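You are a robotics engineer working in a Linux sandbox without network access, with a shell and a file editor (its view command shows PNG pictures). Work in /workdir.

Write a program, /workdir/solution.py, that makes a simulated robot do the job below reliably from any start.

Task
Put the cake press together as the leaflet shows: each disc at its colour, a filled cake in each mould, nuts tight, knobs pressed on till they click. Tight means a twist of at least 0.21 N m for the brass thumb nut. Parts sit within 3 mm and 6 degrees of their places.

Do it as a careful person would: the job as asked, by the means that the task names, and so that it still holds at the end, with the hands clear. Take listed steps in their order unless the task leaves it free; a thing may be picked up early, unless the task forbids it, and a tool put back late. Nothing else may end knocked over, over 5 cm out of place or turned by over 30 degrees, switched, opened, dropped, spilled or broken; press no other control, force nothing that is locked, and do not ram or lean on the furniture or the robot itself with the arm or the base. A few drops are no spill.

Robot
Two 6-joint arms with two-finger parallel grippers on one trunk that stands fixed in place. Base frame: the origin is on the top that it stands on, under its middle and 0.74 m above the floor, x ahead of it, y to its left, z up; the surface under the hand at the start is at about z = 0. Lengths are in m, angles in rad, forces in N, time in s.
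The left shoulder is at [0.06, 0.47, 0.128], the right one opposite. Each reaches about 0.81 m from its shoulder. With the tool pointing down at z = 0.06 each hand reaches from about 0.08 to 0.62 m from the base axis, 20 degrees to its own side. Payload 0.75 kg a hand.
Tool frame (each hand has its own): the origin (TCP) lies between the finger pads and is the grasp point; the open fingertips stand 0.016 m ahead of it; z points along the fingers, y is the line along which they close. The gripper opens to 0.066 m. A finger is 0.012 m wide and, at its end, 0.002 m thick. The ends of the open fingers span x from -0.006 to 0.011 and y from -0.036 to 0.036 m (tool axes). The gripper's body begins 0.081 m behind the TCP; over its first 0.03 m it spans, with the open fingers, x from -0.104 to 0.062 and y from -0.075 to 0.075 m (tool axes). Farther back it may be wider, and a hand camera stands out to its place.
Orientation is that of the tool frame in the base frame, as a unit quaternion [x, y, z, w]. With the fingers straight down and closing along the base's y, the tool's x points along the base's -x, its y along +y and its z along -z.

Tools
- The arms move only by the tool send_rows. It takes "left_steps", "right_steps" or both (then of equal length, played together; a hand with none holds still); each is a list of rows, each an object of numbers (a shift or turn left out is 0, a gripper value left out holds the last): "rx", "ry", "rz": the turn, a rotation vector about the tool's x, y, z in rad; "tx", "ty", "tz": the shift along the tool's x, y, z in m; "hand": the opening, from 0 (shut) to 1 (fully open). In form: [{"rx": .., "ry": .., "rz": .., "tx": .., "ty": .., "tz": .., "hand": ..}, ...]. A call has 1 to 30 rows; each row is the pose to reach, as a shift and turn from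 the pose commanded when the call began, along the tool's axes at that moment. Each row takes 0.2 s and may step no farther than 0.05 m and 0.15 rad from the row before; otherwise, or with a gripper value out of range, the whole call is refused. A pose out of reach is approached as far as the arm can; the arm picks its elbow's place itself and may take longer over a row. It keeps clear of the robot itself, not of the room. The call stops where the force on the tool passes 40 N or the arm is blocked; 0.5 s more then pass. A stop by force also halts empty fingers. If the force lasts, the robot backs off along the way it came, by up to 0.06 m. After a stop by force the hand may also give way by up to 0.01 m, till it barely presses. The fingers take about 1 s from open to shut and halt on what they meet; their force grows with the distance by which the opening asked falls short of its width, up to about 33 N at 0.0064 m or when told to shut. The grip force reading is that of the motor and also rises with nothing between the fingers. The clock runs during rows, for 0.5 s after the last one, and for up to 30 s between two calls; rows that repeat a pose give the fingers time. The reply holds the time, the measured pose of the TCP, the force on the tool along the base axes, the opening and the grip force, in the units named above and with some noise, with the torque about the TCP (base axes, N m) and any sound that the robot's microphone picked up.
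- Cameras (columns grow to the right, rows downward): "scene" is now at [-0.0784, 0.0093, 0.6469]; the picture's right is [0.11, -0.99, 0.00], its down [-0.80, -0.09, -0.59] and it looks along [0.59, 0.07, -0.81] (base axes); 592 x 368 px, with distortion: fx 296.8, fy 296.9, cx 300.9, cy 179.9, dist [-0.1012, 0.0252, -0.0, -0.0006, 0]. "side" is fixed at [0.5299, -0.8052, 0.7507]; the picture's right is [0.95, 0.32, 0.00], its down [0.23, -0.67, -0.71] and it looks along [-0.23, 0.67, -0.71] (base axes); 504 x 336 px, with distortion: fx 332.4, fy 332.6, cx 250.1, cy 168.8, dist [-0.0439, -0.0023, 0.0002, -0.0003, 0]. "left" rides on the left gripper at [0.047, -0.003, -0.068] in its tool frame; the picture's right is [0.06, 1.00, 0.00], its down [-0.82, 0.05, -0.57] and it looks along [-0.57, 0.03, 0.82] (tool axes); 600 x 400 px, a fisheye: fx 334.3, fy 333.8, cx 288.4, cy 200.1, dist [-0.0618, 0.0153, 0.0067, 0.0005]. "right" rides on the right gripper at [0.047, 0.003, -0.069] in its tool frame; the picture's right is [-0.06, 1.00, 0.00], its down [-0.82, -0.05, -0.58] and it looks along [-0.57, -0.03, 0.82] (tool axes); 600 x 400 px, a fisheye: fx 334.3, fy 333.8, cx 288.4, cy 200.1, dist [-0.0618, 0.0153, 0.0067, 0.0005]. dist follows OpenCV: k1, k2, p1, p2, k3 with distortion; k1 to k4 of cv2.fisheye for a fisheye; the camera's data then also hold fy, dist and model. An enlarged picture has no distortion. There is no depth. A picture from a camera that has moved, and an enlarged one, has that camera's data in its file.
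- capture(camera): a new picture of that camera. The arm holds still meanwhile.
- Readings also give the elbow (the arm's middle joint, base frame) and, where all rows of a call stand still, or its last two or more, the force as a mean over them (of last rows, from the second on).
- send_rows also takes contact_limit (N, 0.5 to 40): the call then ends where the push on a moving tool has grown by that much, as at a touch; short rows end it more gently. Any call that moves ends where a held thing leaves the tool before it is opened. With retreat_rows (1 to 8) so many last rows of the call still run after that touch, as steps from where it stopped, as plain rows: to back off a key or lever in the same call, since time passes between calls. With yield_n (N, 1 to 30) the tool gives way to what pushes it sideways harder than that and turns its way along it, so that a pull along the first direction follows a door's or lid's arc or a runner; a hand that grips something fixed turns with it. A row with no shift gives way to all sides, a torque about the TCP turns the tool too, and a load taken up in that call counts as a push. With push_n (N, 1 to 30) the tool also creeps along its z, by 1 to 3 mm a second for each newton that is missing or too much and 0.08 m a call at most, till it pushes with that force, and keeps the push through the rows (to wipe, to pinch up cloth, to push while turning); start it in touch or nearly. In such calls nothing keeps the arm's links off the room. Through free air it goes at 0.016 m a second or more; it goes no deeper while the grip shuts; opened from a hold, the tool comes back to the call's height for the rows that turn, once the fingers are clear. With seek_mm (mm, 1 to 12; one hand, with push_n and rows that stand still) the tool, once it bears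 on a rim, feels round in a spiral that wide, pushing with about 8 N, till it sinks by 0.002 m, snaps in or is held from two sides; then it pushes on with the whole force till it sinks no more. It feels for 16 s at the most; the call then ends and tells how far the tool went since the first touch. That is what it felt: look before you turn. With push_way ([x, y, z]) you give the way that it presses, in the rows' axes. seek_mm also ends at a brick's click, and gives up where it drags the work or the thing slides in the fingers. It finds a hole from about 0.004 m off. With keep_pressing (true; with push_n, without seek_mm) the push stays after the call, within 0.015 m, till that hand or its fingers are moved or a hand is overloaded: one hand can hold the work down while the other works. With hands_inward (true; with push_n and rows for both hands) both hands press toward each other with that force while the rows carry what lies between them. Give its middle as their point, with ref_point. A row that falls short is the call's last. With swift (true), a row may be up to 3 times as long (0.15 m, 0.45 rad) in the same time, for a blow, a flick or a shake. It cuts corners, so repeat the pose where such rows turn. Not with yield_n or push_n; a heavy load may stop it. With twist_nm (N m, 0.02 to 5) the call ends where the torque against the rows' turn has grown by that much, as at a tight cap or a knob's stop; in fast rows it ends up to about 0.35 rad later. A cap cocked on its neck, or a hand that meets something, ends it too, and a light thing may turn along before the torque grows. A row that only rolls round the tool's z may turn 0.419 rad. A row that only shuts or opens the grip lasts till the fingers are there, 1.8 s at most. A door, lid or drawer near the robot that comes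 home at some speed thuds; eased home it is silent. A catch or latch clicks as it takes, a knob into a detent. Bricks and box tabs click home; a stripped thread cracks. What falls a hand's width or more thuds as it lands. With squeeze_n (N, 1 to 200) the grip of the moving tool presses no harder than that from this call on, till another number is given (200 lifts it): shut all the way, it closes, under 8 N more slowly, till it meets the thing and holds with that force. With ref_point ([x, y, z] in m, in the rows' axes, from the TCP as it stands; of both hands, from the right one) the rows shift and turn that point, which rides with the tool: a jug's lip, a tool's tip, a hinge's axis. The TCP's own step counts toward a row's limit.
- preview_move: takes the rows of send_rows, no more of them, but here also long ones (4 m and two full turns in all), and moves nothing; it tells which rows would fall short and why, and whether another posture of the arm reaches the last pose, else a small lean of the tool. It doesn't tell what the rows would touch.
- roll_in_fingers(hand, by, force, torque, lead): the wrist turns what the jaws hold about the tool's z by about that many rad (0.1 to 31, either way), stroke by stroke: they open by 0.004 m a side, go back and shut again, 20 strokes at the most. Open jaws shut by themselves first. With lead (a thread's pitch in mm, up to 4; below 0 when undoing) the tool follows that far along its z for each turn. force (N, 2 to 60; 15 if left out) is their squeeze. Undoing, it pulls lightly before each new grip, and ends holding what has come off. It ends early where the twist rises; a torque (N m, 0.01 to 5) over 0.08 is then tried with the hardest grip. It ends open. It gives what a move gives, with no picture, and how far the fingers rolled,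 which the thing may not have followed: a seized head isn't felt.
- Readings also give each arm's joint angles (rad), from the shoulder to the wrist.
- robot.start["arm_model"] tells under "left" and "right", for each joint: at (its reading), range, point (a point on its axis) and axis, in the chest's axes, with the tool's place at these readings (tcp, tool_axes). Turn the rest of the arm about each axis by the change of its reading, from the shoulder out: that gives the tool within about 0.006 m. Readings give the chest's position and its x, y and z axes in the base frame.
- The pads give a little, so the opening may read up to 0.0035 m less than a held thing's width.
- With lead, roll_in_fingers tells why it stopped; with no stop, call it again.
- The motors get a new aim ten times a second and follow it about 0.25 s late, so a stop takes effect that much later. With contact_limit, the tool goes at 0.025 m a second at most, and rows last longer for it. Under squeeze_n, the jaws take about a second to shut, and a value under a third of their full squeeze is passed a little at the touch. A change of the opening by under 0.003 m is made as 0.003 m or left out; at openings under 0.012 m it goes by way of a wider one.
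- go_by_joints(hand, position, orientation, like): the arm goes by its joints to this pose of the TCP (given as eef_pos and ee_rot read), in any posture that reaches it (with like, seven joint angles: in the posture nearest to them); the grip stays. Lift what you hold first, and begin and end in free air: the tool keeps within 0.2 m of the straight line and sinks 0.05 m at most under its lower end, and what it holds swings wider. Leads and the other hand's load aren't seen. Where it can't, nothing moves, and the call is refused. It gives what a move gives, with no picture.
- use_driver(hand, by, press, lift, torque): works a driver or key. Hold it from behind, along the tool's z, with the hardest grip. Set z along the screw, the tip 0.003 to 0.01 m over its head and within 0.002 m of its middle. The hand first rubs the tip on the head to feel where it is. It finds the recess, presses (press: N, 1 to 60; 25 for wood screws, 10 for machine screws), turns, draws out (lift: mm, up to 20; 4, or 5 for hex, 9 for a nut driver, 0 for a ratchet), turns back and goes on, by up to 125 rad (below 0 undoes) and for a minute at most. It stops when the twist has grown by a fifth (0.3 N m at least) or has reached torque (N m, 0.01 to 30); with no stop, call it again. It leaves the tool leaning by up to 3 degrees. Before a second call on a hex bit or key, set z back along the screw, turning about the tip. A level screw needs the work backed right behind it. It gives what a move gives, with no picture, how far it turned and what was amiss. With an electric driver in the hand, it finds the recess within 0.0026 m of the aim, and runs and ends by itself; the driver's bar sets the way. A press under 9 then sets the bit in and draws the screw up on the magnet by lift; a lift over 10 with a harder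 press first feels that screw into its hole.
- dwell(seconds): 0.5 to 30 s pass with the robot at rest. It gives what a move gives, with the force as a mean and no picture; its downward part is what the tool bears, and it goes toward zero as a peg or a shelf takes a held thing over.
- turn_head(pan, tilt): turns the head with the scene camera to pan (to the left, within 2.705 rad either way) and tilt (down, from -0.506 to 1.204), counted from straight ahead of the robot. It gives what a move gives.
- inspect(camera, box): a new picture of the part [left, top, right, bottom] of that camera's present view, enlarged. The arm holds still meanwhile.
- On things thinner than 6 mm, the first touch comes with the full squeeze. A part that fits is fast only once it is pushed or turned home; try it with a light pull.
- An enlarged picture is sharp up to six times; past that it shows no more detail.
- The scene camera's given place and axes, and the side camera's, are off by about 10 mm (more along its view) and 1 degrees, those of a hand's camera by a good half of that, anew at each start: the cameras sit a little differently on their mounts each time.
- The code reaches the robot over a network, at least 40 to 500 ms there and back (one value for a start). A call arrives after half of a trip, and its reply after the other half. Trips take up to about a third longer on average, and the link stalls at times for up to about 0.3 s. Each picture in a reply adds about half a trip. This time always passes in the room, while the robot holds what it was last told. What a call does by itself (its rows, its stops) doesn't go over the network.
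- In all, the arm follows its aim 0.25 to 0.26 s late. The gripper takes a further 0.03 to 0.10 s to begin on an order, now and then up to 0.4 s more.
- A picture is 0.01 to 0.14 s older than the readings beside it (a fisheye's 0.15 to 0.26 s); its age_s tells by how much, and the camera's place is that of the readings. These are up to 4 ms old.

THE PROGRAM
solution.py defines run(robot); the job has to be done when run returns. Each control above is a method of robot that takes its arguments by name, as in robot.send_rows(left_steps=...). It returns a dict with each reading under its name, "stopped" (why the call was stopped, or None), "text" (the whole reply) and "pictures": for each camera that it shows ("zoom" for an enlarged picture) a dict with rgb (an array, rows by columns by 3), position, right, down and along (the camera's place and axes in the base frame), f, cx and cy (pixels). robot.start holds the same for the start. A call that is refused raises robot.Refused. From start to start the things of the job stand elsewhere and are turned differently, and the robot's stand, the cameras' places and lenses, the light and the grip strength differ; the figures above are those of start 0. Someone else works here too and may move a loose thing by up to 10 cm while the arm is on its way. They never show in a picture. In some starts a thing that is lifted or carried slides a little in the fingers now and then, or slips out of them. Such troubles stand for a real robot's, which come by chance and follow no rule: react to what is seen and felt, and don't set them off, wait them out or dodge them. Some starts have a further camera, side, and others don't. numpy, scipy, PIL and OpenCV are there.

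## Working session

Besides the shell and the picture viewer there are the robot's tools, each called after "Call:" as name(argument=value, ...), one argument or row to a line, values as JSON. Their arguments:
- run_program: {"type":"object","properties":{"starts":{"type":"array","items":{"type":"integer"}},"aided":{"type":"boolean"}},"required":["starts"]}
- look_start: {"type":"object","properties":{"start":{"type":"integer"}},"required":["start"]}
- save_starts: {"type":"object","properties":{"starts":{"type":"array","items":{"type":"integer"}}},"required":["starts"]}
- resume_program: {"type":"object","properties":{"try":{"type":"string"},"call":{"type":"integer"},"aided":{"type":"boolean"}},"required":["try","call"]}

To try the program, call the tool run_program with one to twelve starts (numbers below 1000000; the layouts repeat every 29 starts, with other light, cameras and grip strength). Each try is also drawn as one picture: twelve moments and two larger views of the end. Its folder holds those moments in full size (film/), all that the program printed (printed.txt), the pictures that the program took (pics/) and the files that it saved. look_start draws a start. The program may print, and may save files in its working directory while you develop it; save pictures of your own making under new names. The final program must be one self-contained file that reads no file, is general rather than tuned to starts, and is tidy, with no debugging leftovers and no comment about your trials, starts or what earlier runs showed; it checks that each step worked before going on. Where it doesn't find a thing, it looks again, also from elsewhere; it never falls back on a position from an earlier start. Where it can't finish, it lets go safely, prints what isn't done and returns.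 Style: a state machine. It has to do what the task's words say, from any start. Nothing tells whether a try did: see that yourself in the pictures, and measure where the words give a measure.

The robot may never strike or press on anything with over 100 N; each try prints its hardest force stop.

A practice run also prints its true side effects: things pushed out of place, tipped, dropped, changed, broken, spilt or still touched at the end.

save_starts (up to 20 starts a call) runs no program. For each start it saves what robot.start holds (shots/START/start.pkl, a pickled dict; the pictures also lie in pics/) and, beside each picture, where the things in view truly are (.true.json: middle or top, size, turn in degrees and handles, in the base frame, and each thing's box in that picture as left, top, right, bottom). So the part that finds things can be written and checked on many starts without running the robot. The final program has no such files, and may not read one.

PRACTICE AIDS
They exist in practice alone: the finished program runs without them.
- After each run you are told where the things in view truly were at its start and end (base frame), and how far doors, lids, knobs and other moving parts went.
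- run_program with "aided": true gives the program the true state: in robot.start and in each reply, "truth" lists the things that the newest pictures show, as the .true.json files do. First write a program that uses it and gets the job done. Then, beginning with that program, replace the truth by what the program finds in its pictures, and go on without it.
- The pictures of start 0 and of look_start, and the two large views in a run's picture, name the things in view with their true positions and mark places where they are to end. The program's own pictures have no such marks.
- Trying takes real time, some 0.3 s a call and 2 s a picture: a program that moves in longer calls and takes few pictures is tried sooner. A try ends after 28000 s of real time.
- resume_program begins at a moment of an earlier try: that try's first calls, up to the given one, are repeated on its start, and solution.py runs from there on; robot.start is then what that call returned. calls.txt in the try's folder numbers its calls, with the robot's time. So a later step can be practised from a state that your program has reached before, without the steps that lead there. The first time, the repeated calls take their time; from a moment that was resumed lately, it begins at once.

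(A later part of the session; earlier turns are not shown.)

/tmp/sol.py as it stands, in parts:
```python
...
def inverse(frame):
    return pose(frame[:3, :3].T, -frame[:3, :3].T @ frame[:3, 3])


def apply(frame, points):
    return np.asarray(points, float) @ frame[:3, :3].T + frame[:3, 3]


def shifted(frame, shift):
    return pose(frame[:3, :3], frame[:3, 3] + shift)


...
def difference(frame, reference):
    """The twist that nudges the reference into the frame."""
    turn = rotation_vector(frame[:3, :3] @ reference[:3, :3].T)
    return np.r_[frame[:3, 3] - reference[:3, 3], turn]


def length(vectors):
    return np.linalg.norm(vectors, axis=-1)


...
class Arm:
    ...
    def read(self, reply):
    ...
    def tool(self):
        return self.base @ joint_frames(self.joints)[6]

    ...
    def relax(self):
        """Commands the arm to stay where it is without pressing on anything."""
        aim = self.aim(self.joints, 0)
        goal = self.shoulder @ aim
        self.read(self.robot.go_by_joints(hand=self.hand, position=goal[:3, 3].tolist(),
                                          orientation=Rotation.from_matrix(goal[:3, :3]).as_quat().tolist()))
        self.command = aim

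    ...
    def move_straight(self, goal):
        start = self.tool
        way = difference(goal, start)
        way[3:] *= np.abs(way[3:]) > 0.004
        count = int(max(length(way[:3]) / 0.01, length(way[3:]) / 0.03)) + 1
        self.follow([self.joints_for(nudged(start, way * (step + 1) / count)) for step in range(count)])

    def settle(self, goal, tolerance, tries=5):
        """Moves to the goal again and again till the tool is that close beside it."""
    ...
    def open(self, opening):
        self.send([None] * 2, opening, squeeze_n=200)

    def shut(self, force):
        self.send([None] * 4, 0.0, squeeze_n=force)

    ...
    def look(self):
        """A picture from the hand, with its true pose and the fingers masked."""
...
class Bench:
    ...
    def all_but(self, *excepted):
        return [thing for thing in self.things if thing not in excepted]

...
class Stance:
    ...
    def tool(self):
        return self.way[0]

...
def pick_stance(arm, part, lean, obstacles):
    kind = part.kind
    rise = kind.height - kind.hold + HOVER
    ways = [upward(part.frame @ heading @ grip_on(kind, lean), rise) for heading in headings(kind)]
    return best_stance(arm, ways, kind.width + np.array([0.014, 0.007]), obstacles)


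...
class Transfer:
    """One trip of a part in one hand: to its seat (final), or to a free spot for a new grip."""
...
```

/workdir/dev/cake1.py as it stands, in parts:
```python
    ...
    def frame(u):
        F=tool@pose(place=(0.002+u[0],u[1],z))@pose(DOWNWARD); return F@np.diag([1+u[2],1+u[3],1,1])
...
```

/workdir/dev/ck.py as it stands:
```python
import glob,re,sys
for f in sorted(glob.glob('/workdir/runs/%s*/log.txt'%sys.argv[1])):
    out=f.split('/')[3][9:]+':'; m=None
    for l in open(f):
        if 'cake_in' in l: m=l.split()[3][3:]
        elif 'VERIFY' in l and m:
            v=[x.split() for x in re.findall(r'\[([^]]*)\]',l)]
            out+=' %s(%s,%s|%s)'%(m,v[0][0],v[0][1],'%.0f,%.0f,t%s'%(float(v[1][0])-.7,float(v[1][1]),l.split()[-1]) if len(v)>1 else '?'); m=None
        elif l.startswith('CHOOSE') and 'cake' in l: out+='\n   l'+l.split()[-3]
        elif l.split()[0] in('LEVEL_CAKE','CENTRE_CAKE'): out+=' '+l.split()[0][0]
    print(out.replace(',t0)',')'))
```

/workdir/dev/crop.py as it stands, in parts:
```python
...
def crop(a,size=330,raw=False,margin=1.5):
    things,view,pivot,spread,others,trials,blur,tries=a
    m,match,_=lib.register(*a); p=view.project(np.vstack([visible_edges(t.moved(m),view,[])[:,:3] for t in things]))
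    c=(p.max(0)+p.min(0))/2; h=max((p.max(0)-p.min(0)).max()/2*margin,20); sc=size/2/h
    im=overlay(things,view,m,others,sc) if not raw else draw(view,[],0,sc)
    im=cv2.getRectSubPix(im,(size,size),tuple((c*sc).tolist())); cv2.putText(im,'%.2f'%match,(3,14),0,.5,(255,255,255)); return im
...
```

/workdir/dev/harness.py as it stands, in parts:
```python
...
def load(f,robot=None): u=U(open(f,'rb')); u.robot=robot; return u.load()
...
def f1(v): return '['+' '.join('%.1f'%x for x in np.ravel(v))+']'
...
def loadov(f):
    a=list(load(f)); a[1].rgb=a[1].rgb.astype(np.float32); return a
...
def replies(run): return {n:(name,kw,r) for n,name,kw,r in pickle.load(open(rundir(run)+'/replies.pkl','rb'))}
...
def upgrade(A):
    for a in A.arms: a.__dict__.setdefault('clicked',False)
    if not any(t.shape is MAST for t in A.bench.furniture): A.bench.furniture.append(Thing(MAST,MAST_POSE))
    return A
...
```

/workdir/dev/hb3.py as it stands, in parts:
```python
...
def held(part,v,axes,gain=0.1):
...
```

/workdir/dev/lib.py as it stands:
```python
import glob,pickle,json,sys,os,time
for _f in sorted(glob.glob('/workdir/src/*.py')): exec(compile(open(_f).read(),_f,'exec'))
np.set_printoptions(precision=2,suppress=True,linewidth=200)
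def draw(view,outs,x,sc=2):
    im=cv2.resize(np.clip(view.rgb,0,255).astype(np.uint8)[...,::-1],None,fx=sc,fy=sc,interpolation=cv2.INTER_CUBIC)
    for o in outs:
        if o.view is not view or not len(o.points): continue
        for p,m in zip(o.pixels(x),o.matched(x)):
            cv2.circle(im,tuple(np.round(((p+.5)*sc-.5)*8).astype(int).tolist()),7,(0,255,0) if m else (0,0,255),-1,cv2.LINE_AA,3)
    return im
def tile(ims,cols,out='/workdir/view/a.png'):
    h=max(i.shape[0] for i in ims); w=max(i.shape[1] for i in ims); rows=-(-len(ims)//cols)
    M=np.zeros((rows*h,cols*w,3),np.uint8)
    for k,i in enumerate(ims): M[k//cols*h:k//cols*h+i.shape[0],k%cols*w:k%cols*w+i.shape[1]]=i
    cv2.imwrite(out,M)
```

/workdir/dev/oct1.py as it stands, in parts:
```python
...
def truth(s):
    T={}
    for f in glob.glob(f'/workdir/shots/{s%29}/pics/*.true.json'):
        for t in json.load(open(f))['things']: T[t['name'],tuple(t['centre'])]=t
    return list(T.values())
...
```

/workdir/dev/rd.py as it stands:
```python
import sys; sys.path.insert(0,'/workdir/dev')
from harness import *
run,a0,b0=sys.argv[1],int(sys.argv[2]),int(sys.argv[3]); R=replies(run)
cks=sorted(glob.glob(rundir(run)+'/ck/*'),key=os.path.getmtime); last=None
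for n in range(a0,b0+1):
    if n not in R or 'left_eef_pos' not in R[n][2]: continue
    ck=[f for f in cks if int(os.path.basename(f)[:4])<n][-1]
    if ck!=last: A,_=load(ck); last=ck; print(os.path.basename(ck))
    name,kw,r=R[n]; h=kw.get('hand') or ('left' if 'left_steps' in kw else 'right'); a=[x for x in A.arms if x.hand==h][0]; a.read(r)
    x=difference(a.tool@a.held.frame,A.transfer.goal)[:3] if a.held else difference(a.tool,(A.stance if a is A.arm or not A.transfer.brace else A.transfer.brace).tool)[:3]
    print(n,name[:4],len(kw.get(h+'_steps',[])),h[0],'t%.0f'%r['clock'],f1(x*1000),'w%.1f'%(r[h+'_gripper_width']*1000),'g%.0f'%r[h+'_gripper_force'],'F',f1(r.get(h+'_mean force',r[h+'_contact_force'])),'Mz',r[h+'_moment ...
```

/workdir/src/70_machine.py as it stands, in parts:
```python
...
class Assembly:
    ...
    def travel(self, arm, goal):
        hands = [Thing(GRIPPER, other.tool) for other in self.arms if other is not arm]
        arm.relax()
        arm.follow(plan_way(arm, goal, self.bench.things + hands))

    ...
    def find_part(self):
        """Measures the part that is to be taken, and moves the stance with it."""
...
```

```bash
cd /workdir/dev && cat gr.py | head -20; for r in "268 273" "291 295" "313 317" "335 341" "420 425" "447 451"; do python rd.py 033 $r | grep -v pkl | cut -c1-90; echo; done; python ck.py 033
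```

```text
from harness import *
run,a,b=sys.argv[1],int(sys.argv[2]),int(sys.argv[3]); R=replies(run)
for n in range(a,b+1):
    if n in R and 'left_eef_pos' in R[n][2]:
        name,kw,r=R[n]; h=kw.get('hand') or ('left' if 'left_steps' in kw else 'right'); rows=kw.get(h+'_steps',[{}])
        print(n,name[:4],len(rows),'cmd %.1f'%(rows[-1].get('hand',-1/66)*66),'w %.1f g %.1f z %.1f'%(r[h+'_gripper_width']*1e3,r[h+'_gripper_force'],r[h+'_eef_pos'][2]*1e3),'t %.1f'%r['clock'],(r['stopped'] or '')[:50])
268 send 8 r t490 [77.8 -339.6 -13.1] w62.0 g0 F [0.0 -0.8 -1.9] Mz -0.02 roll 0.05
270 send 7 r t493 [-0.6 -0.3 0.1] w62.0 g0 F [3.8 -0.9 0.5] Mz -0.05 roll 0.06
271 send 4 r t496 [-0.2 0.4 0.3] w39.4 g1 F [0.6 -0.8 -0.9] Mz -0.06 roll 0.06
272 send 7 r t498 [0.1 1.0 14.5] w22.6 g0 F [0.4 -0.1 2.3] Mz -0.06 roll 0.06
273 go_b 0 r t498 [81.8 -500.2 -11.6] w10.5 g0 F [1.5 0.2 -0.1] Mz -0.03 roll 0.06

292 send 7 r t522 [-0.2 -0.4 -0.2] w61.6 g0 F [1.9 0.7 -2.1] Mz -0.03 roll 0.02
293 send 4 r t525 [-0.2 -0.5 -0.2] w39.8 g3 F [1.6 0.1 -0.4] Mz -0.03 roll 0.02
294 send 7 r t528 [-0.3 -0.4 14.7] w24.2 g0 F [-3.5 0.6 -0.4] Mz 0.01 roll 0.02
295 go_b 0 r t529 [6.2 -503.9 -11.1] w12.1 g0 F [0.1 1.0 -0.4] Mz 0.0 roll 0.02

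314 send 7 r t552 [0.4 -0.0 -0.0] w61.6 g0 F [1.9 -2.0 -2.7] Mz -0.01 roll 0.10
315 send 4 r t556 [0.8 1.0 0.5] w40.6 g10 F [2.4 0.6 -1.0] Mz -0.04 roll 0.08
316 send 7 r t558 [1.0 1.5 15.7] w17.2 g0 F [1.4 -1.2 2.5] Mz -0.04 roll 0.08
317 go_b 0 r t558 [82.0 -497.4 -10.3] w3.5 g0 F [-3.2 0.7 -2.4] Mz 0.02 roll 0.07

336 send 7 r t582 [0.2 0.1 -0.5] w62.0 g0 F [4.0 -0.6 -1.5] Mz -0.03 roll 0.06
337 send 4 r t585 [0.0 -0.4 -0.3] w39.4 g11 F [4.9 0.2 -0.3] Mz -0.06 roll 0.07
338 send 7 r t587 [-1.1 -0.7 14.2] w39.8 g4 F [-3.9 -0.3 -3.6] Mz 0.01 roll 0.06
340 go_b 0 r t588 [81.9 -499.1 -11.2] w39.8 g4 F [2.1 0.0 -0.5] Mz -0.01 roll 0.06
341 send 20 r t593 [143.7 -259.9 101.7] w39.8 g5 F [3.5 2.5 0.4] Mz -0.02 roll -0.03

421 send 8 r t736 [5.4 -500.6 -12.4] w62.8 g0 F [2.6 0.7 -1.5] Mz -0.05 roll 0.04
423 send 7 r t738 [-0.6 -0.1 0.1] w62.8 g0 F [-1.5 0.1 -0.6] Mz -0.06 roll 0.04
424 send 4 r t741 [-0.3 -0.4 0.2] w40.2 g3 F [-0.0 0.1 -0.4] Mz -0.04 roll 0.04
425 send 7 r t743 [-0.8 -0.7 15.2] w40.2 g2 F [-2.3 0.4 -2.6] Mz -0.05 roll 0.04

447 send 4 r t782 [0.3 -0.1 0.6] w39.4 g3 F [-3.0 -0.0 -0.2] Mz -0.02 roll 0.04
448 send 8 r t784 [-0.2 -0.2 14.8] w39.8 g4 F [4.5 0.1 -1.4] Mz 0.0 roll 0.04
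450 go_b 0 r t785 [-69.6 -342.6 -11.5] w39.8 g4 F [3.3 0.0 -2.6] Mz -0.01 roll 0.04
451 send 29 r t792 [1.7 -0.8 48.2] w39.8 g4 F [7.3 9.3 3.1] Mz 0.03 roll -0.10

19:
   l10
   l10
   l20
   l10 .75(4.2,-2.0|3,-2) C .72(-0.1,-2.1|1,-1) C .67(2.9,-0.8|2,-0) C .75(0.0,-2.6|-0,-1) C .71(1.9,0.2|1,-0) C .76(-0.5,-2.5|-0,-1)
   l0 .66(-0.4,-0.2|-1,-0)
   l0 .78(-3.0,0.0|-3,-1) C .82(-1.0,0.0|-1,-1)
```

```bash
cd /workdir/dev && grep -n "cake" ../runs/033_start19/log.txt | grep " ov" | cut -c1-80 | head -40; sed -n '/VIEW_CAKE/,/CHOOSE/p' ../runs/033_start19/log.txt | grep receiver | head -7; cat crop.py
```

```text
186:    ov111 find_part cake m=0.83 [-1.5 1.5 0.1 -0.0 -0.0 -0.0]
187:    ov112 find_part cake m=0.74 [0.1 -0.2 0.1 -0.0 -0.0 -0.0]
197:    ov113 find_part cake m=0.93 [-0.8 1.6 0.0 -0.0 0.0 0.0]
198:    ov114 find_part cake m=0.91 [-0.2 -0.1 0.0 -0.0 0.0 -0.0]
208:    ov115 find_part cake m=0.79 [-1.4 1.6 0.1 -0.0 -0.0 -0.0]
209:    ov116 find_part cake m=0.80 [-0.5 -0.4 0.2 -0.0 -0.0 -0.0]
219:    ov117 find_part cake m=0.84 [-1.7 1.9 0.1 -0.0 -0.0 -0.0]
220:    ov118 find_part cake m=0.79 [-0.5 -0.7 0.1 -0.0 -0.0 -0.0]
223:    ov119 part_in_fingers cake m=0.90 [0.8 0.0 -0.0 0.0 -0.0 0.0]
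225:    ov120 part_in_fingers cake m=0.88 [0.9 0.0 -0.0 0.0 -0.0 0.0]
227:    ov122 part_in_fingers cake m=0.87 [0.9 0.0 -0.0 0.0 -0.0 0.0]
234:    ov125 cake_in cake m=0.75 [2.6 -0.9 0.0 -0.0 0.0 -0.0]
239:    ov127 cake_in cake m=0.72 [1.3 -0.9 0.0 0.0 0.0 0.0]
244:    ov129 cake_in cake m=0.67 [1.1 -1.3 0.0 -0.0 0.0 -0.0]
249:    ov131 cake_in cake m=0.75 [0.4 -1.0 0.0 0.0 -0.0 0.0]
254:    ov133 cake_in cake m=0.71 [0.9 -0.4 0.0 -0.0 0.0 0.0]
259:    ov135 cake_in cake m=0.76 [-0.0 -0.6 0.0 0.0 -0.0 0.0]
263:    ov136 find_part cake m=0.88 [-0.8 1.4 0.1 -0.0 0.0 -0.0]
264:    ov137 find_part cake m=0.88 [-0.0 -0.1 0.1 -0.0 0.0 -0.0]
267:    ov138 part_in_fingers cake m=0.88 [0.3 -0.0 -0.0 -0.0 -0.0 -0.0]
269:    ov139 part_in_fingers cake m=0.82 [0.4 -0.0 -0.0 -0.0 0.0 -0.0]
271:    ov141 part_in_fingers cake m=0.82 [0.4 -0.0 -0.0 -0.0 0.0 -0.0]
278:    ov144 cake_in cake m=0.66 [-1.2 -0.7 0.0 0.0 -0.0 0.0]
282:    ov145 find_part cake m=0.93 [-1.0 1.7 0.1 0.0 -0.0 0.0]
283:    ov146 find_part cake m=0.88 [-0.2 -0.2 0.0 0.0 -0.0 0.0]
286:    ov147 part_in_fingers cake m=0.91 [-0.2 -0.0 -0.0 -0.0 -0.0 -0.0]
288:    ov148 part_in_fingers cake m=0.70 [-0.1 -0.0 -0.0 -0.0 -0.0 -0.0]
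290:    ov150 part_in_fingers cake m=0.73 [-0.2 -0.0 -0.0 -0.0 -0.0 -0.0]
297:    ov153 cake_in cake m=0.78 [-2.3 0.2 0.0 0.0 -0.0 0.0]
302:    ov155 cake_in cake m=0.82 [-1.5 0.7 0.0 0.0 -0.0 0.0]
    ov124 find_receiver mould m=0.79 [3.0 -1.4 0.0 0.0 0.0 -0.0]
    ov126 find_receiver mould m=0.85 [-1.3 -1.2 -0.0 0.0 -0.0 -0.0]
    ov128 find_receiver mould m=0.82 [1.8 0.6 0.0 -0.0 0.0 -0.0]
    ov130 find_receiver mould m=0.83 [-0.4 -1.6 0.0 0.0 -0.0 0.0]
    ov132 find_receiver mould m=0.84 [0.9 0.6 -0.0 -0.0 0.0 -0.0]
    ov134 find_receiver mould m=0.86 [-0.5 -1.8 0.0 0.0 -0.0 -0.0]
    ov143 find_receiver mould m=0.75 [-0.1 0.7 0.0 -0.0 0.0 -0.0]
"""crop.py RUNPREFIX start:n ... : enlarged crops with the refitted outline (raw left, overlay right if RAW=1)"""
from harness import *
def crop(a,size=330,raw=False,margin=1.5):
    things,view,pivot,spread,others,trials,blur,tries=a
    m,match,_=lib.register(*a); p=view.project(np.vstack([visible_edges(t.moved(m),view,[])[:,:3] for t in things]))
    c=(p.max(0)+p.min(0))/2; h=max((p.max(0)-p.min(0)).max()/2*margin,20); sc=size/2/h
    im=overlay(things,view,m,others,sc) if not raw else draw(view,[],0,sc)
    im=cv2.getRectSubPix(im,(size,size),tuple((c*sc).tolist())); cv2.putText(im,'%.2f'%match,(3,14),0,.5,(255,255,255)); return im
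if __name__=='__main__':
    ims=[]
    for w in sys.argv[2:]:
        s,n=w.split(':'); a=loadov('/workdir/runs/%s_start%s/ov/%s.pkl'%(sys.argv[1],s,n))
        if os.environ.get('RAW'): ims.append(crop(a,raw=True))
        ims.append(crop(a))
    tile(ims,4)
```

```bash
cd /workdir/dev && python - <<'E'
from harness import *
from crop import crop
ims=[]
for n in (124,126,134,143):
    a=loadov('../runs/033_start19/ov/%d.pkl'%n); ims.append(crop(a,margin=1.1))
for n in (125,127,135,144):
    a=loadov('../runs/033_start19/ov/%d.pkl'%n); a[1].rgb=a[1].rgb+128; ims.append(crop(a))
tile(ims,4)
E
```

```text
(no output)
```

View /workdir/view/a.png

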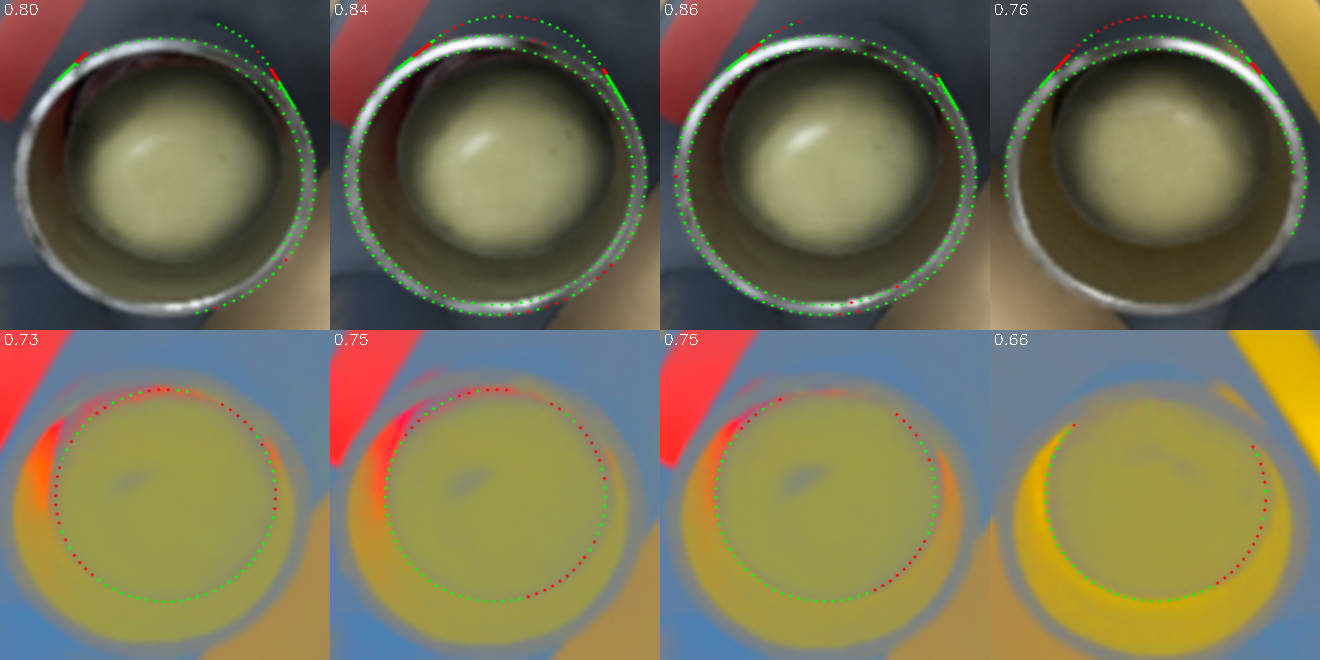

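```bash
cd /workdir/dev && cat > hd.py <<'E'
"""true - believed centre of held parts (tool frame) at each capture"""
from harness import *
for d in sorted(glob.glob('/workdir/runs/%s*'%sys.argv[1])):
    run=os.path.basename(d); R={n:(name,kw,r) for n,name,kw,r in pickle.load(open(d+'/replies.pkl','rb'))}; out=run
    cks=sorted(glob.glob(d+'/ck/*'),key=os.path.getmtime)
    for f,g in zip(cks,cks[1:]):
        if not('CARRY' in f or 'ALIGN' in f): continue
        A,_=load(f); upgrade(A); a=A.arm; k=a.held.kind
        if k.name not in sys.argv[2:]: continue
        if 'CARRY' in f: out+='\n  %s l%.0f w%.1f'%(os.path.basename(f)[:4],A.transfer.lean/DEG,a.opening*1e3)
        for n in range(int(os.path.basename(f)[:4])+1,int(os.path.basename(g)[:4])+1):
            if n not in R: continue
            if R[n][0]!='capture': a.read(R[n][2]); continue
            T=R[n][2]['truth']; T=T['things'] if isinstance(T,dict) else T
            P=A.bench.plate.place; off=np.array([round(P[0]/.05)*.05,round((P[1]-.015)/.05)*.05+.015,0])-P
            c=apply(a.held.frame,(0.028 if k is KNOB else k.height)/2*UP)
            t=sorted([(apply(inverse(a.tool),np.array(t['centre'])-off)-c,t['tilt']) for t in T if k.name in t['name']],key=lambda x:length(x[0]))
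            if t: out+=' %st%s'%(f1(t[0][0]*1e3),t[0][1])
    print(out)
E
python hd.py 033 cake; python hd.py 030 cake | cut -c1-62 | head -70
```

```text
033_start19
  0338 l10 w39.8 [-0.2 -0.9 0.7]t0 [0.8 -0.7 1.4]t0 [0.0 -0.5 0.9]t0
  0425 l0 w40.2 [-0.4 -0.5 1.1]t0 [0.3 0.2 0.8]t0 [0.6 -0.4 1.3]t0
  0448 l0 w39.8 [-1.5 -0.4 0.4]t0 [0.2 -0.4 1.2]t0 [0.4 -0.2 1.0]t0
030_start11
  0274 l0 w41.8 [-0.3 -0.9 2.1]t0 [401.6 -120.6 72.2]t0
  0305 l10 w42.1 [-0.7 -1.3 2.2]t0 [406.3 -120.0 4.5]t0
  0337 l-10 w41.4 [-2.7 -0.4 14.1]t0
030_start12
  0313 l-10 w42.4 [-0.7 -0.6 0.5]t1 [-451.2 -143.8 -5.8]t0
  0345 l20 w41.6 [3.2 -1.1 12.9]t0
  0372 l10 w42.2 [-1.0 -0.5 1.3]t0 [-0.2 -0.1 -1.0]t0 [0.7 -0.
  0402 l0 w42.2 [-1.3 -1.6 0.3]t1 [0.4 0.0 0.7]t1 [0.8 -0.5 0.
  0462 l0 w41.6 [-0.7 -0.5 0.5]t0 [-0.3 -0.1 1.1]t0 [0.2 -0.3 
030_start14
  0240 l-30 w42.0 [-1.5 -0.9 -0.8]t0 [-1.4 0.5 0.8]t1
  0252 l-30 w42.0 [-1.8 0.9 1.9]t1 [-1.3 0.7 -0.3]t1
  0262 l-30 w42.0 [-1.5 0.2 1.1]t1 [-1.5 -1.3 -0.8]t1
  0288 l30 w42.4 [-0.4 -0.7 1.1]t1 [2.3 -0.3 1.0]t1 [4.0 0.5 1
  0322 l10 w42.2 [-2.2 -1.0 0.5]t0 [0.5 -0.9 1.1]t0 [0.1 -0.9 
  0347 l0 w41.6 [-0.7 -1.5 0.3]t0 [-0.3 -1.0 1.1]t0 [-0.2 -0.8
030_start16
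  0266 l0 w42.0 [0.5 -0.9 -0.1]t0 [0.2 -0.3 0.4]t0 [-0.2 -0.4 
  0330 l-10 w42.3 [-0.2 -0.4 0.2]t0
  0358 l10 w42.3 [-0.7 -0.7 1.1]t9 [-0.3 -1.1 1.2]t10 [-0.3 -0
  0381 l0 w41.7 [-0.9 -0.2 0.6]t1 [0.7 -0.7 -0.1]t1 [0.3 -0.4 
030_start18
  0257 l0 w42.3 [-1.0 -1.0 0.6]t0 [0.7 -0.7 1.0]t0 [1.3 -0.2 0
  0302 l0 w40.3 [-1.5 -0.6 -0.1]t1 [1.0 0.0 0.4]t1 [1.7 -0.1 0
  0338 l0 w40.3 [-1.3 -0.9 -0.6]t1 [-0.1 -1.0 -0.1]t0 [-0.0 -0
030_start2
  0236 l30 w40.7 [1.9 0.8 -1.5]t1 [3.2 -0.2 -0.9]t0
  0247 l30 w40.7 [1.5 -0.2 -1.0]t0 [2.1 -0.2 -0.8]t1 [2.1 -0.1
  0283 l10 w40.7 [5.8 -2.4 13.5]t0
  0338 l20 w40.7 [10.6 0.1 12.6]t0
  0371 l10 w42.5 [0.3 -0.2 0.7]t0 [-0.0 -0.6 0.5]t0 [0.4 -1.0 
  0423 l-20 w41.8 [-3.9 -0.7 14.7]t0
030_start21
  0303 l0 w42.5 [0.7 -1.8 0.1]t1 [0.2 -1.0 0.3]t0 [0.4 -1.0 0.
  0339 l0 w42.5 [-1.2 -0.8 0.7]t0 [-0.5 -0.7 0.6]t0 [0.7 -0.4 
  0384 l0 w42.1 [-1.5 -0.5 0.9]t0 [0.3 -1.0 0.8]t0 [0.1 -0.2 1
030_start28
  0283 l10 w42.2 [2.2 -0.1 16.8]t0
  0311 l-10 w41.2 [0.7 0.2 0.0]t1 [-1.3 0.1 1.1]t1 [-1.8 -0.4 
  0371 l0 w41.8 [1.7 -0.0 16.9]t0
  0502 l-20 w42.2 [-4.6 -0.5 16.6]t0
030_start5
  0261 l0 w41.3 [-0.1 -0.1 0.9]t0 [0.7 0.1 -0.3]t0 [0.4 0.3 0.
  0325 l0 w41.9 [-1.5 0.8 15.6]t0
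  0352 l-10 w41.4 [-1.4 -1.3 -0.6]t1 [-0.0 -0.4 -0.6]t1 [0.6 -
  0525 l10 w40.8 [-1.1 -0.1 0.8]t1 [0.4 -0.1 0.7]t1 [-0.6 0.0 
030_start6
  0248 l10 w43.1 [2.9 -0.9 15.5]t0
  0277 l-10 w42.3 [-0.4 0.2 1.0]t0 [-0.3 -0.1 1.2]t0 [-0.0 0.0
  0334 l-10 w40.5 [-0.8 -0.3 0.4]t1 [0.6 -0.6 0.4]t1 [-0.4 -0.
  0375 l0 w41.8 [0.1 -0.5 16.8]t0
  0402 l-10 w41.1 [-0.5 -0.2 0.3]t1 [0.0 0.2 0.2]t2 [0.8 -0.5 
030_start7
  0276 l-10 w41.2 [-0.4 -1.4 1.0]t0 [0.0 -0.6 1.4]t1
  0287 l-10 w41.2 [-0.2 -0.3 1.7]t1 [0.0 -1.0 0.4]t0
  0313 l20 w42.5 [-0.0 -1.2 0.6]t0 [1.0 -0.4 1.2]t0 [0.9 -1.0 
  0343 l0 w41.8 [-0.7 -0.8 14.3]t0
  0370 l-10 w41.8 [-3.1 -0.9 15.1]t0
  0421 l0 w41.2 [-0.6 -0.9 0.4]t0 [0.1 -1.0 1.8]t2 [-0.1 -0.2 
  0470 l-10 w42.5 [-1.0 -0.4 0.8]t0 [0.4 -0.8 1.0]t0 [0.3 -0.7
030_start8
  0303 l0 w41.9 [1.2 -1.2 -0.4]t1 [-0.3 -0.4 0.2]t1 [0.4 -0.8 
  0352 l0 w41.6 [-0.8 -1.1 0.5]t0 [-0.0 -0.5 0.9]t0 [0.8 -0.2 
  0390 l0 w41.9 [-0.1 -0.6 -0.2]t0 [0.7 0.0 0.1]t0 [-0.1 -0.3 
```

```bash
cd /workdir/dev && echo "033_start19 0067_CHOOSE" > resume.txt && cat > script.py <<'E'
import lib,harness
harness.QUIET[0]=True
arm=A.arms[1]; A.use(arm); b=A.bench
cakes=[p for p in b.loose if p.kind is CAKE]; A.job=(CAKE,0)
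for i,lean in enumerate((10,-10,20,0,30,10,-10,20,0)):
    part=cakes[i%3]; out='l%d'%lean
    object.__setattr__(CAKE,'hold',0.017)
    st=pick_stance(arm,part,lean*DEG,b.all_but(part))
    if not st: continue
    arm.open(st.opening); A.travel(arm,st.gate)
    for hold in (19,17,15,13,11):
        try:
            object.__setattr__(CAKE,'hold',hold*MM)
            A.stance=pick_stance(arm,part,lean*DEG,b.all_but(part)); A.transfer=Transfer(part,lean,A.stance,part.frame,False,0)
            if length(difference(A.stance.tool,st.tool)[3:])>.05: A.stance=replace(st,way=np.array([shifted(w,(hold-17)*MM*UP+(part.place-apply(st.tool,(0,0,.012)))*(1,1,0)) for w in st.way]))
            A.find_part(); arm.settle(A.stance.tool,.8*MM); dz=difference(arm.tool,A.stance.tool)[2]
            arm.shut(3); w=arm.opening; g=arm.squeeze
            try:
                arm.move_straight(shifted(arm.tool,.015*UP)); arm.look()
                T=spy.truth['things'] if isinstance(spy.truth,dict) else spy.truth
                t=min([t for t in T if 'cake' in t['name']],key=lambda t:length(np.array(t['centre'])-part.place))
                res='z%.0f t%s'%((t['centre'][2]-.017-(arm.tool[2,3]-A.stance.tool[2,3]-dz))*1e3,t['tilt'])
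                arm.move_straight(A.stance.tool)
            except Setback: res='FAIL'; arm.relax()
            out+=' | h%.1f w%.1f g%.0f %s'%(hold+dz*1e3,w*1e3,g,res)
            arm.open(st.opening); arm.move_straight(st.gate)
        except Exception as e: out+=' | '+str(e)[:40]; break
    print(out)
E
```

```text
(no output)
```

Call:
resume_program(
  try="033_start19",
  call=67,
  aided=true,
)

```text
start 19: the program ran to its end; ended at 857 s after 398 calls; force stops 0; side effects: none; picture: runs/034_start19/film.png
truly, at the start (base frame, m): red pattern disc middle [0.415, 0.21, 0.007], turned 40.0 degrees; tall ring mould middle [0.277, 0.383, 0.025], turned 21.0 degrees; filled cake middle [0.232, -0.46, 0.017], turned -88.0 degrees; plunger middle [0.43, -0.041, 0.057], turned -138.0 degrees; yellow pattern disc middle [0.408, 0.077, 0.007], turned 127.0 degrees; tall ring mould middle [0.272, 0.292, 0.025], turned -106.0 degrees; filled cake middle [0.307, -0.457, 0.017], turned -18.0 degrees; plunger middle [0.11, -0.327, 0.057], turned -1.0 degrees; green pattern disc middle [0.328, 0.2, 0.007], turned -146.0 degrees; tall ring mould middle [0.449, 0.315, 0.025], turned -38.0 degrees; filled cake middle [0.382, -0.454, 0.017], turned 52.0 degrees; plunger middle [0.407, -0.217, 0.057], turned 179.0 degrees; guide bar middle [0.097, 0.05, 0.006], turned -84.0 degrees; black knob middle [0.211, 0.215, 0.014], turned 90.0 degrees; black knob middle [0.07, 0.262, 0.014], turned -163.0 degrees; black knob middle [0.155, 0.271, 0.014], turned 167.0 degrees
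truly, at the end (base frame, m): red pattern disc middle [0.415, 0.21, 0.007], turned 40.0 degrees; tall ring mould middle [0.277, 0.383, 0.025], turned 21.0 degrees; filled cake middle [0.228, -0.463, 0.017], turned -76.0 degrees; plunger middle [0.43, -0.041, 0.057], turned -138.0 degrees; yellow pattern disc middle [0.408, 0.077, 0.007], turned 127.0 degrees; tall ring mould middle [0.272, 0.292, 0.025], turned -106.0 degrees; filled cake middle [0.293, -0.46, 0.017], turned -21.0 degrees; plunger middle [0.11, -0.327, 0.057], turned -1.0 degrees; green pattern disc middle [0.328, 0.2, 0.007], turned -146.0 degrees; tall ring mould middle [0.449, 0.315, 0.025], turned -38.0 degrees; filled cake middle [0.376, -0.457, 0.017], turned 56.0 degrees; plunger middle [0.407, -0.217, 0.057], turned 179.0 degrees; guide bar middle [0.097, 0.05, 0.006], turned -84.0 degrees; black knob middle [0.211, 0.215, 0.014], turned 90.0 degrees; black knob middle [0.07, 0.262, 0.014], turned -163.0 degrees; black knob middle [0.155, 0.271, 0.014], turned 167.0 degrees
l10 | h18.7 w37.8 g8 z-1 t1 | h17.2 w38.6 g10 z-1 t0 | h15.0 w41.7 g4 z-1 t0 | h13.4 w42.5 g2 FAIL | h11.1 w43.3 g2 z-1 t0
l-10 | h17.9 w37.1 g1 z-1 t0 | h17.9 w37.8 g11 z0 t0 | h14.5 w38.6 g2 z-0 t0 | h12.9 w37.8 g9 z-1 t0 | h10.4 w38.6 g10 z-0 t0
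l20 | h19.2 w39.8 g2 FAIL | h16.9 w40.6 g10 FAIL | h15.4 w42.5 g2 z-1 t1 | h12.3 w40.6 g2 z-1 t1 | h11.3 w41.7 g3 z-0 t0
l0 | h19.0 w38.6 g3 FAIL | h16.9 w39.4 g10 z-1 t0 | h14.7 w42.5 g2 z-0 t0 | h12.8 w39.8 g9 z-0 t1 | h11.1 w39.8 g0 z-1 t0
l30 | h19.2 w38.2 g10 z-1 t0 | h17.3 w38.2 g9 z-0 t0 | h14.8 w42.9 g1 FAIL | h12.5 w39.4 g5 z-1 t1 | h10.2 w41.7 g3 z-1 t1
l10 | h19.1 w37.4 g1 z-1 t0 | h17.0 w39.8 g10 z-1 t0 | h14.9 w43.3 g2 FAIL | h12.8 w39.8 g10 z-1 t1 | h11.0 w41.0 g2 z-1 t0
l-10 | h18.0 w37.8 g1 z-1 t0 | h16.9 w39.8 g2 z-0 t0 | h14.8 w39.8 g1 z0 t1 | h12.7 w39.0 g9 z-1 t1 | h10.9 w39.8 g1 z-0 t0
l20 | h19.1 w37.1 g10 z-1 t1 | h17.1 w38.2 g1 z-1 t0 | h14.9 w39.4 g2 z-1 t0 | h12.7 w38.6 g6 z-0 t0 | h10.7 w37.4 g7 z-0 t0
l0 | h19.6 w37.4 g12 FAIL | h16.4 w38.6 g10 z-0 t0 | h14.8 w39.8 g10 z-0 t0 | h13.5 w40.2 g1 z-0 t1 | h10.7 w40.6 g0 z-1 t0
```

```bash
cd /workdir/dev && python - <<'E'
from harness import *
R=replies('034')
for n in sorted(R)[::-1]:
    if R[n][0]=='capture':
        T=R[n][2]['truth']; print(type(T), [t for t in (T['things'] if isinstance(T,dict) else T) if 'cake' in t['name']]); break
E
ls ../runs/025* ../runs/026* -d; cat ../runs/025*/printed.txt | head -20; ls ../runs/034_start19; grep -l broken ../runs/*/*.txt
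```

```text
../runs/025_start1
../runs/026_start1
Traceback (most recent call last):
  File "solution.py", line 12, in run
    arm.move_straight(shifted(arm.tool,(40-hold)*MM*UP))
    ~~~~~~~~~~~~~~~~~^^^^^^^^^^^^^^^^^^^^^^^^^^^^^^^^^^^
  File "/workdir/src/40_arm.py", line 257, in move_straight
    self.follow([self.joints_for(nudged(start, way * (step + 1) / count)) for step in range(count)])
    ~~~~~~~~~~~^^^^^^^^^^^^^^^^^^^^^^^^^^^^^^^^^^^^^^^^^^^^^^^^^^^^^^^^^^^^^^^^^^^^^^^^^^^^^^^^^^^^^
  File "/workdir/src/40_arm.py", line 250, in follow
    raise Setback(f"the {self.hand} arm was stopped: {reply['stopped']}")
lib.Setback: the right arm was stopped: stopped in row 1 (right hand): the held thing left the tool; the commanded pose is now the measured one
calls.txt
ck
film
film.png
log.txt
ov
pics
printed.txt
solution.pyTraceback (most recent call last):
  File "<stdin>", line 2, in <module>
  File "/workdir/dev/harness.py", line 85, in replies
    def replies(run): return {n:(name,kw,r) for n,name,kw,r in pickle.load(open(rundir(run)+'/replies.pkl','rb'))}
                                                                           ~~~~^^^^^^^^^^^^^^^^^^^^^^^^^^^^^^^^^
FileNotFoundError: [Errno 2] No such file or directory: '/workdir/runs/034_start19/replies.pkl'
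```

```bash
cd /workdir/dev && python - <<'E'
from harness import *
for run in ('033','030_start18'):
  R=replies(run); k=0
  for n in sorted(R)[::-1]:
    if R[n][0] in('capture','inspect'):
        T=R[n][2]['truth']; c=[t for t in (T['things'] if isinstance(T,dict) else T) if 'cake' in t['name']]
        if c: print(n,c[0]); break
E
cat ../runs/026*/printed.txt | head -30; cat ../runs/025*/log.txt | head -20 | cut -c1-200; sed -n 75,82p ../runs/034_start19/calls.txt | cut -c1-250
```

```text
1006 {'name': 'filled cake', 'centre': [0.299, -0.117, 0.043], 'size': [0.048, 0.048, 0.026], 'yaw': -27.0, 'tilt': 0, 'foot_top_z': [0.03, 0.056]}
972 {'name': 'filled cake', 'centre': [0.25, -0.12, 0.038], 'size': [0.048, 0.048, 0.026], 'yaw': -31.0, 'tilt': 1, 'foot_top_z': [0.025, 0.052]}
Traceback (most recent call last):
  File "solution.py", line 19, in run
    arm.move_straight(shifted(A.stance.tool,0.026*UP)); A.find_part(); part.frame[2,3]=0.004; A.stance.way[:,2,3]+=0.0368-A.stance.way[0,2,3]
                                                        ~~~~~~~~~~~^^
  File "/workdir/src/70_machine.py", line 82, in find_part
    raise Setback(f"the {part.kind.name} is not where it was")
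lib.Setback: the cake is not where it was
CHOOSE #267 t=0 cpu=0.1 cake 1 right final from [352.0 -357.7 4.0] lean 0 cost 0.0
    ov1 find_part cake m=0.80 [0.3 -0.1 0.1 0.0 0.0 0.0]
    ov2 find_part cake m=0.78 [-0.2 -0.1 0.0 0.0 0.0 0.0]
  APPROACH #267 t=574 cpu=0.3 
17 0 0 in hand [1.5 0.5 32.3] moved [0.4 0.4] TRUE [0.9 0.1 13.0] tilt 0
    #282 send_rows: stopped in row 2 (right hand): the held thing left the tool; the commanded pose is now the measured one
17 -2 0 in hand [0.2 -0.1 32.6] moved [-0.1 -0.5] TRUE [1.3 -0.1 13.0] tilt 0
    #289 send_rows: stopped in row 2 (right hand): the held thing left the tool; the commanded pose is now the measured one
17 2 0 in hand [3.8 0.2 32.1] moved [-11.2 4.2] TRUE [1.8 -0.1 13.0] tilt 0
    #298 send_rows: stopped in row 1 (right hand): the held thing left the tool; the commanded pose is now the measured one
75 159.9 s send_rows
76 163.0 s send_rows
77 165.2 s send_rows
78 165.2 s capture
79 167.5 s send_rows
80 168.8 s send_rows
81 171.7 s send_rows
82 171.8 s capture
```

```bash
cd /workdir/dev && cat > script.py <<'E'
import lib,harness
harness.QUIET[0]=True
arm=A.arms[1]; A.use(arm); b=A.bench
cakes=[p for p in b.loose if p.kind is CAKE]; A.job=(CAKE,0)
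object.__setattr__(CAKE,'hold',0.014)
for part,lean,modes in zip(cakes,(10,20,0),([39]*7+[4]*7,[5]*8,[6]*3+[7]*3+[34,31,28])):
    st=A.stance=pick_stance(arm,part,lean*DEG,b.all_but(part)); A.transfer=Transfer(part,lean,A.stance,part.frame,False,0); out='l%d'%lean
    arm.open(st.opening); A.travel(arm,st.gate)
    def tr():
        arm.look(); T=spy.truth['things'] if isinstance(spy.truth,dict) else spy.truth
        return min([t for t in T if 'cake' in t['name']],key=lambda t:length(np.array(t['centre'])-part.place))
    for m in modes:
        try:
            A.find_part(); A.stance.way[:,2,3]=st.way[:,2,3]; part.frame[2,3]=.004
            arm.settle(A.stance.tool,.8*MM); dz=difference(arm.tool,A.stance.tool)[2]
            if m<20: arm.shut(m)
            else:
                for w in np.arange(m,54,3.5)[::-1]: arm.open(w*MM)
            w=arm.opening; g=arm.squeeze
            try:
                arm.move_straight(shifted(arm.tool,.05*UP)); t=tr()
                res='z%.0f w%.1f g%.0f'%((t['centre'][2]-.017-(arm.tool[2,3]-A.stance.tool[2,3]-dz))*1e3,arm.opening*1e3,arm.squeeze)
                arm.move_straight(st.tool)
            except Setback: res='FAIL%.0f'%(arm.opening*1e3); arm.relax(); arm.move_straight(st.tool) if arm.opening>.03 and tr()['centre'][2]>.02 else 0
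            arm.open(st.opening); arm.move_straight(st.gate); t=tr()
            out+='\n %d: h%.1f w%.1f g%.0f %s %s %s'%(m,14+dz*1e3,w*1e3,g,res,t['centre'][2],t['size'] if t['size']!=[.048,.048,.026] else '')
        except Exception as e: out+=' | '+str(e)[:40]; break
    print(out); cv2.imwrite('cake%d.png'%lean,arm.look().rgb[...,::-1])
E
```

```text
(no output)
```

Call:
resume_program(
  try="033_start19",
  call=67,
  aided=true,
)

```text
start 19: the program ran to its end; ended at 728 s after 364 calls; force stops 0; side effects: press cake broken; picture: runs/035_start19/film.png
truly, at the start (base frame, m): red pattern disc middle [0.415, 0.21, 0.007], turned 40.0 degrees; tall ring mould middle [0.277, 0.383, 0.025], turned 21.0 degrees; filled cake middle [0.232, -0.46, 0.017], turned -88.0 degrees; plunger middle [0.43, -0.041, 0.057], turned -138.0 degrees; yellow pattern disc middle [0.408, 0.077, 0.007], turned 127.0 degrees; tall ring mould middle [0.272, 0.292, 0.025], turned -106.0 degrees; filled cake middle [0.307, -0.457, 0.017], turned -18.0 degrees; plunger middle [0.11, -0.327, 0.057], turned -1.0 degrees; green pattern disc middle [0.328, 0.2, 0.007], turned -146.0 degrees; tall ring mould middle [0.449, 0.315, 0.025], turned -38.0 degrees; filled cake middle [0.382, -0.454, 0.017], turned 52.0 degrees; plunger middle [0.407, -0.217, 0.057], turned 179.0 degrees; guide bar middle [0.097, 0.05, 0.006], turned -84.0 degrees; black knob middle [0.211, 0.215, 0.014], turned 90.0 degrees; black knob middle [0.07, 0.262, 0.014], turned -163.0 degrees; black knob middle [0.155, 0.271, 0.014], turned 167.0 degrees
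truly, at the end (base frame, m): red pattern disc middle [0.415, 0.21, 0.007], turned 40.0 degrees; tall ring mould middle [0.277, 0.383, 0.025], turned 21.0 degrees; filled cake middle [0.234, -0.462, 0.017], turned -68.0 degrees; plunger middle [0.43, -0.041, 0.057], turned -138.0 degrees; yellow pattern disc middle [0.408, 0.077, 0.007], turned 127.0 degrees; tall ring mould middle [0.272, 0.292, 0.025], turned -106.0 degrees; filled cake middle [0.309, -0.46, 0.017], turned -19.0 degrees; plunger middle [0.11, -0.327, 0.057], turned -1.0 degrees; green pattern disc middle [0.328, 0.2, 0.007], turned -146.0 degrees; tall ring mould middle [0.449, 0.315, 0.025], turned -38.0 degrees; filled cake middle [0.387, -0.457, 0.017], turned 62.0 degrees; plunger middle [0.407, -0.217, 0.057], turned 179.0 degrees; guide bar middle [0.097, 0.05, 0.006], turned -84.0 degrees; black knob middle [0.211, 0.215, 0.014], turned 90.0 degrees; black knob middle [0.07, 0.262, 0.014], turned -163.0 degrees; black knob middle [0.155, 0.271, 0.014], turned 167.0 degrees
l10
 39: h13.6 w35.9 g1 z-0 w39.4 g2 0.017 
 39: h14.1 w39.4 g0 z-50 w39.0 g0 0.017 
 39: h14.3 w38.6 g2 z0 w39.4 g2 0.017 
 39: h14.0 w38.2 g2 z-1 w38.2 g2 0.017 
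 39: h14.1 w39.4 g2 z-0 w39.4 g2 0.017 
 39: h13.7 w39.4 g0 z0 w39.4 g2 0.017 
 39: h14.4 w39.8 g1 z-1 w39.4 g2 0.017 
 4: h14.1 w37.1 g2 z-0 w37.4 g3 0.017 
 4: h13.8 w37.1 g2 z-0 w37.4 g3 0.017 
 4: h14.4 w36.3 g4 z-1 w36.7 g4 0.017 
 4: h14.1 w35.9 g1 z-1 w36.3 g4 0.017 
 4: h13.6 w35.9 g0 z-1 w36.3 g4 0.017 
 4: h14.1 w36.3 g4 z-1 w36.3 g5 0.017 
 4: h14.1 w35.5 g0 z-1 w36.3 g5 0.017 
[ WARN:0@283.664] global loadsave.cpp:1063 imwrite_ Unsupported depth image for selected encoder is fallbacked to CV_8U.
l20
 5: h13.1 w40.6 g3 z-0 w40.6 g4 0.017 
 5: h13.9 w40.2 g4 z-1 w40.2 g3 0.017 
 5: h13.7 w40.6 g3 z-0 w40.6 g4 0.017 
 5: h14.4 w40.2 g4 z-0 w40.2 g3 0.017 
 5: h14.2 w40.6 g3 z-0 w40.6 g3 0.017 
 5: h14.2 w40.2 g3 z-1 w40.2 g4 0.017 
 5: h14.1 w40.6 g3 z-1 w40.6 g3 0.017 
 5: h13.8 w40.2 g3 z-0 w40.2 g4 0.017 
l0
 6: h14.2 w42.1 g4 z-0 w42.1 g4 0.017 
 6: h13.4 w42.1 g3 z-0 w42.1 g4 0.017 
 6: h14.2 w41.7 g4 z-0 w41.7 g3 0.017 
 7: h13.0 w41.7 g4 z-0 w39.8 g6 0.017 
 7: h13.6 w41.7 g4 z-1 w39.8 g6 0.017 
 7: h14.0 w41.3 g5 z-0 w39.4 g5 0.017 
 34: h13.8 w35.5 g8 z-1 w35.5 g9 0.017 
 31: h14.0 w31.6 g2 FAIL31 0.017 
 28: h14.0 w29.3 g9 z-1 w29.3 g9 0.017
```

```bash
cd /workdir/dev && python - <<'E'
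s=open('script.py').read()
s=s.replace("zip(cakes,(10,20,0),([39]*7+[4]*7,[5]*8,[6]*3+[7]*3+[34,31,28]))","zip(cakes*3,(10,0,20,0,-10,10,30,20,0),[[5]*4]*9)").replace("0.014)","0.016)").replace("14+dz","16+dz")
s=s.replace("""'\\n %d: h%.1f w%.1f g%.0f %s %s %s'%(m,16+dz*1e3,w*1e3,g,res,t['centre'][2],t['size'] if t['size']!=[.048,.048,.026] else '')""","""' | h%.1f w%.1f g%.0f %s'%(16+dz*1e3,w*1e3,g,res)""").replace("; cv2.imwrite('cake%d.png'%lean,arm.look().rgb[...,::-1])","")
open('script.py','w').write(s)
E
```

```text
(no output)
```

Call:
resume_program(
  try="033_start19",
  call=67,
  aided=true,
)

```text
start 19: the program ran to its end; ended at 782 s after 361 calls; force stops 0; side effects: none; picture: runs/036_start19/film.png
truly, at the start (base frame, m): red pattern disc middle [0.415, 0.21, 0.007], turned 40.0 degrees; tall ring mould middle [0.277, 0.383, 0.025], turned 21.0 degrees; filled cake middle [0.232, -0.46, 0.017], turned -88.0 degrees; plunger middle [0.43, -0.041, 0.057], turned -138.0 degrees; yellow pattern disc middle [0.408, 0.077, 0.007], turned 127.0 degrees; tall ring mould middle [0.272, 0.292, 0.025], turned -106.0 degrees; filled cake middle [0.307, -0.457, 0.017], turned -18.0 degrees; plunger middle [0.11, -0.327, 0.057], turned -1.0 degrees; green pattern disc middle [0.328, 0.2, 0.007], turned -146.0 degrees; tall ring mould middle [0.449, 0.315, 0.025], turned -38.0 degrees; filled cake middle [0.382, -0.454, 0.017], turned 52.0 degrees; plunger middle [0.407, -0.217, 0.057], turned 179.0 degrees; guide bar middle [0.097, 0.05, 0.006], turned -84.0 degrees; black knob middle [0.211, 0.215, 0.014], turned 90.0 degrees; black knob middle [0.07, 0.262, 0.014], turned -163.0 degrees; black knob middle [0.155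, 0.271, 0.014], turned 167.0 degrees
truly, at the end (base frame, m): red pattern disc middle [0.415, 0.21, 0.007], turned 40.0 degrees; tall ring mould middle [0.277, 0.383, 0.025], turned 21.0 degrees; filled cake middle [0.232, -0.462, 0.017], turned -91.0 degrees; plunger middle [0.43, -0.041, 0.057], turned -138.0 degrees; yellow pattern disc middle [0.408, 0.077, 0.007], turned 127.0 degrees; tall ring mould middle [0.272, 0.292, 0.025], turned -106.0 degrees; filled cake middle [0.308, -0.459, 0.017], turned -18.0 degrees; plunger middle [0.11, -0.327, 0.057], turned -1.0 degrees; green pattern disc middle [0.328, 0.2, 0.007], turned -146.0 degrees; tall ring mould middle [0.449, 0.315, 0.025], turned -38.0 degrees; filled cake middle [0.383, -0.455, 0.017], turned 62.0 degrees; plunger middle [0.407, -0.217, 0.057], turned 179.0 degrees; guide bar middle [0.097, 0.05, 0.006], turned -84.0 degrees; black knob middle [0.211, 0.215, 0.014], turned 90.0 degrees; black knob middle [0.07, 0.262, 0.014], turned -163.0 degrees; black knob middle [0.155, 0.271, 0.014], turned 167.0 degrees
l10 | h15.7 w42.5 g3 z0 w42.5 g3 | h15.7 w41.3 g4 z0 w41.3 g4 | h15.7 w41.3 g4 z-0 w41.3 g4 | h15.8 w41.3 g4 z1 w41.3 g4
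l0 | h15.5 w39.8 g4 z-0 w39.8 g3 | h16.0 w39.4 g3 z0 w39.4 g4 | h15.5 w39.0 g4 z-0 w39.0 g4 | h16.2 w38.6 g4 z-0 w38.6 g4
l20 | h16.3 w42.1 g5 FAIL22 | h15.6 w41.3 g3 z-0 w41.3 g4 | h16.3 w42.5 g2 FAIL15 | h15.7 w41.7 g3 FAIL11
l0 | h15.4 w41.3 g4 z1 w41.3 g4 | h15.8 w41.3 g4 z0 w41.3 g4 | h15.8 w42.1 g3 z1 w42.1 g3 | h16.0 w42.1 g3 z1 w42.1 g3
l-10 | h15.7 w39.4 g4 z0 w39.8 g3 | h15.8 w39.8 g3 z-0 w39.8 g3 | h15.9 w39.4 g4 z-0 w39.4 g4 | h15.4 w39.0 g4 z-0 w39.0 g4
l10 | h16.6 w40.6 g3 z-1 w40.6 g3 | h15.5 w40.2 g4 z1 w40.2 g4 | h15.6 w41.0 g3 z-1 w41.0 g3 | h15.3 w40.6 g4 FAIL16
l30 | h15.7 w40.6 g4 z-0 w40.6 g4 | h16.8 w39.8 g4 z-0 w39.8 g4 | h15.5 w40.6 g4 z-0 w40.6 g4 | h15.9 w40.6 g4 z-0 w40.6 g4
l20 | h15.6 w40.2 g3 z-0 w40.2 g4 | h16.6 w39.4 g4 z-0 w39.4 g4 | h16.2 w40.6 g2 z-0 w40.6 g3 | h15.9 w39.4 g5 z-0 w39.4 g4
l0 | h15.5 w41.7 g2 z1 w41.7 g3 | h15.9 w40.6 g4 z0 w40.6 g4 | h15.9 w41.0 g3 z-0 w41.0 g4 | h16.2 w40.6 g3 z-0 w40.6 g4
```

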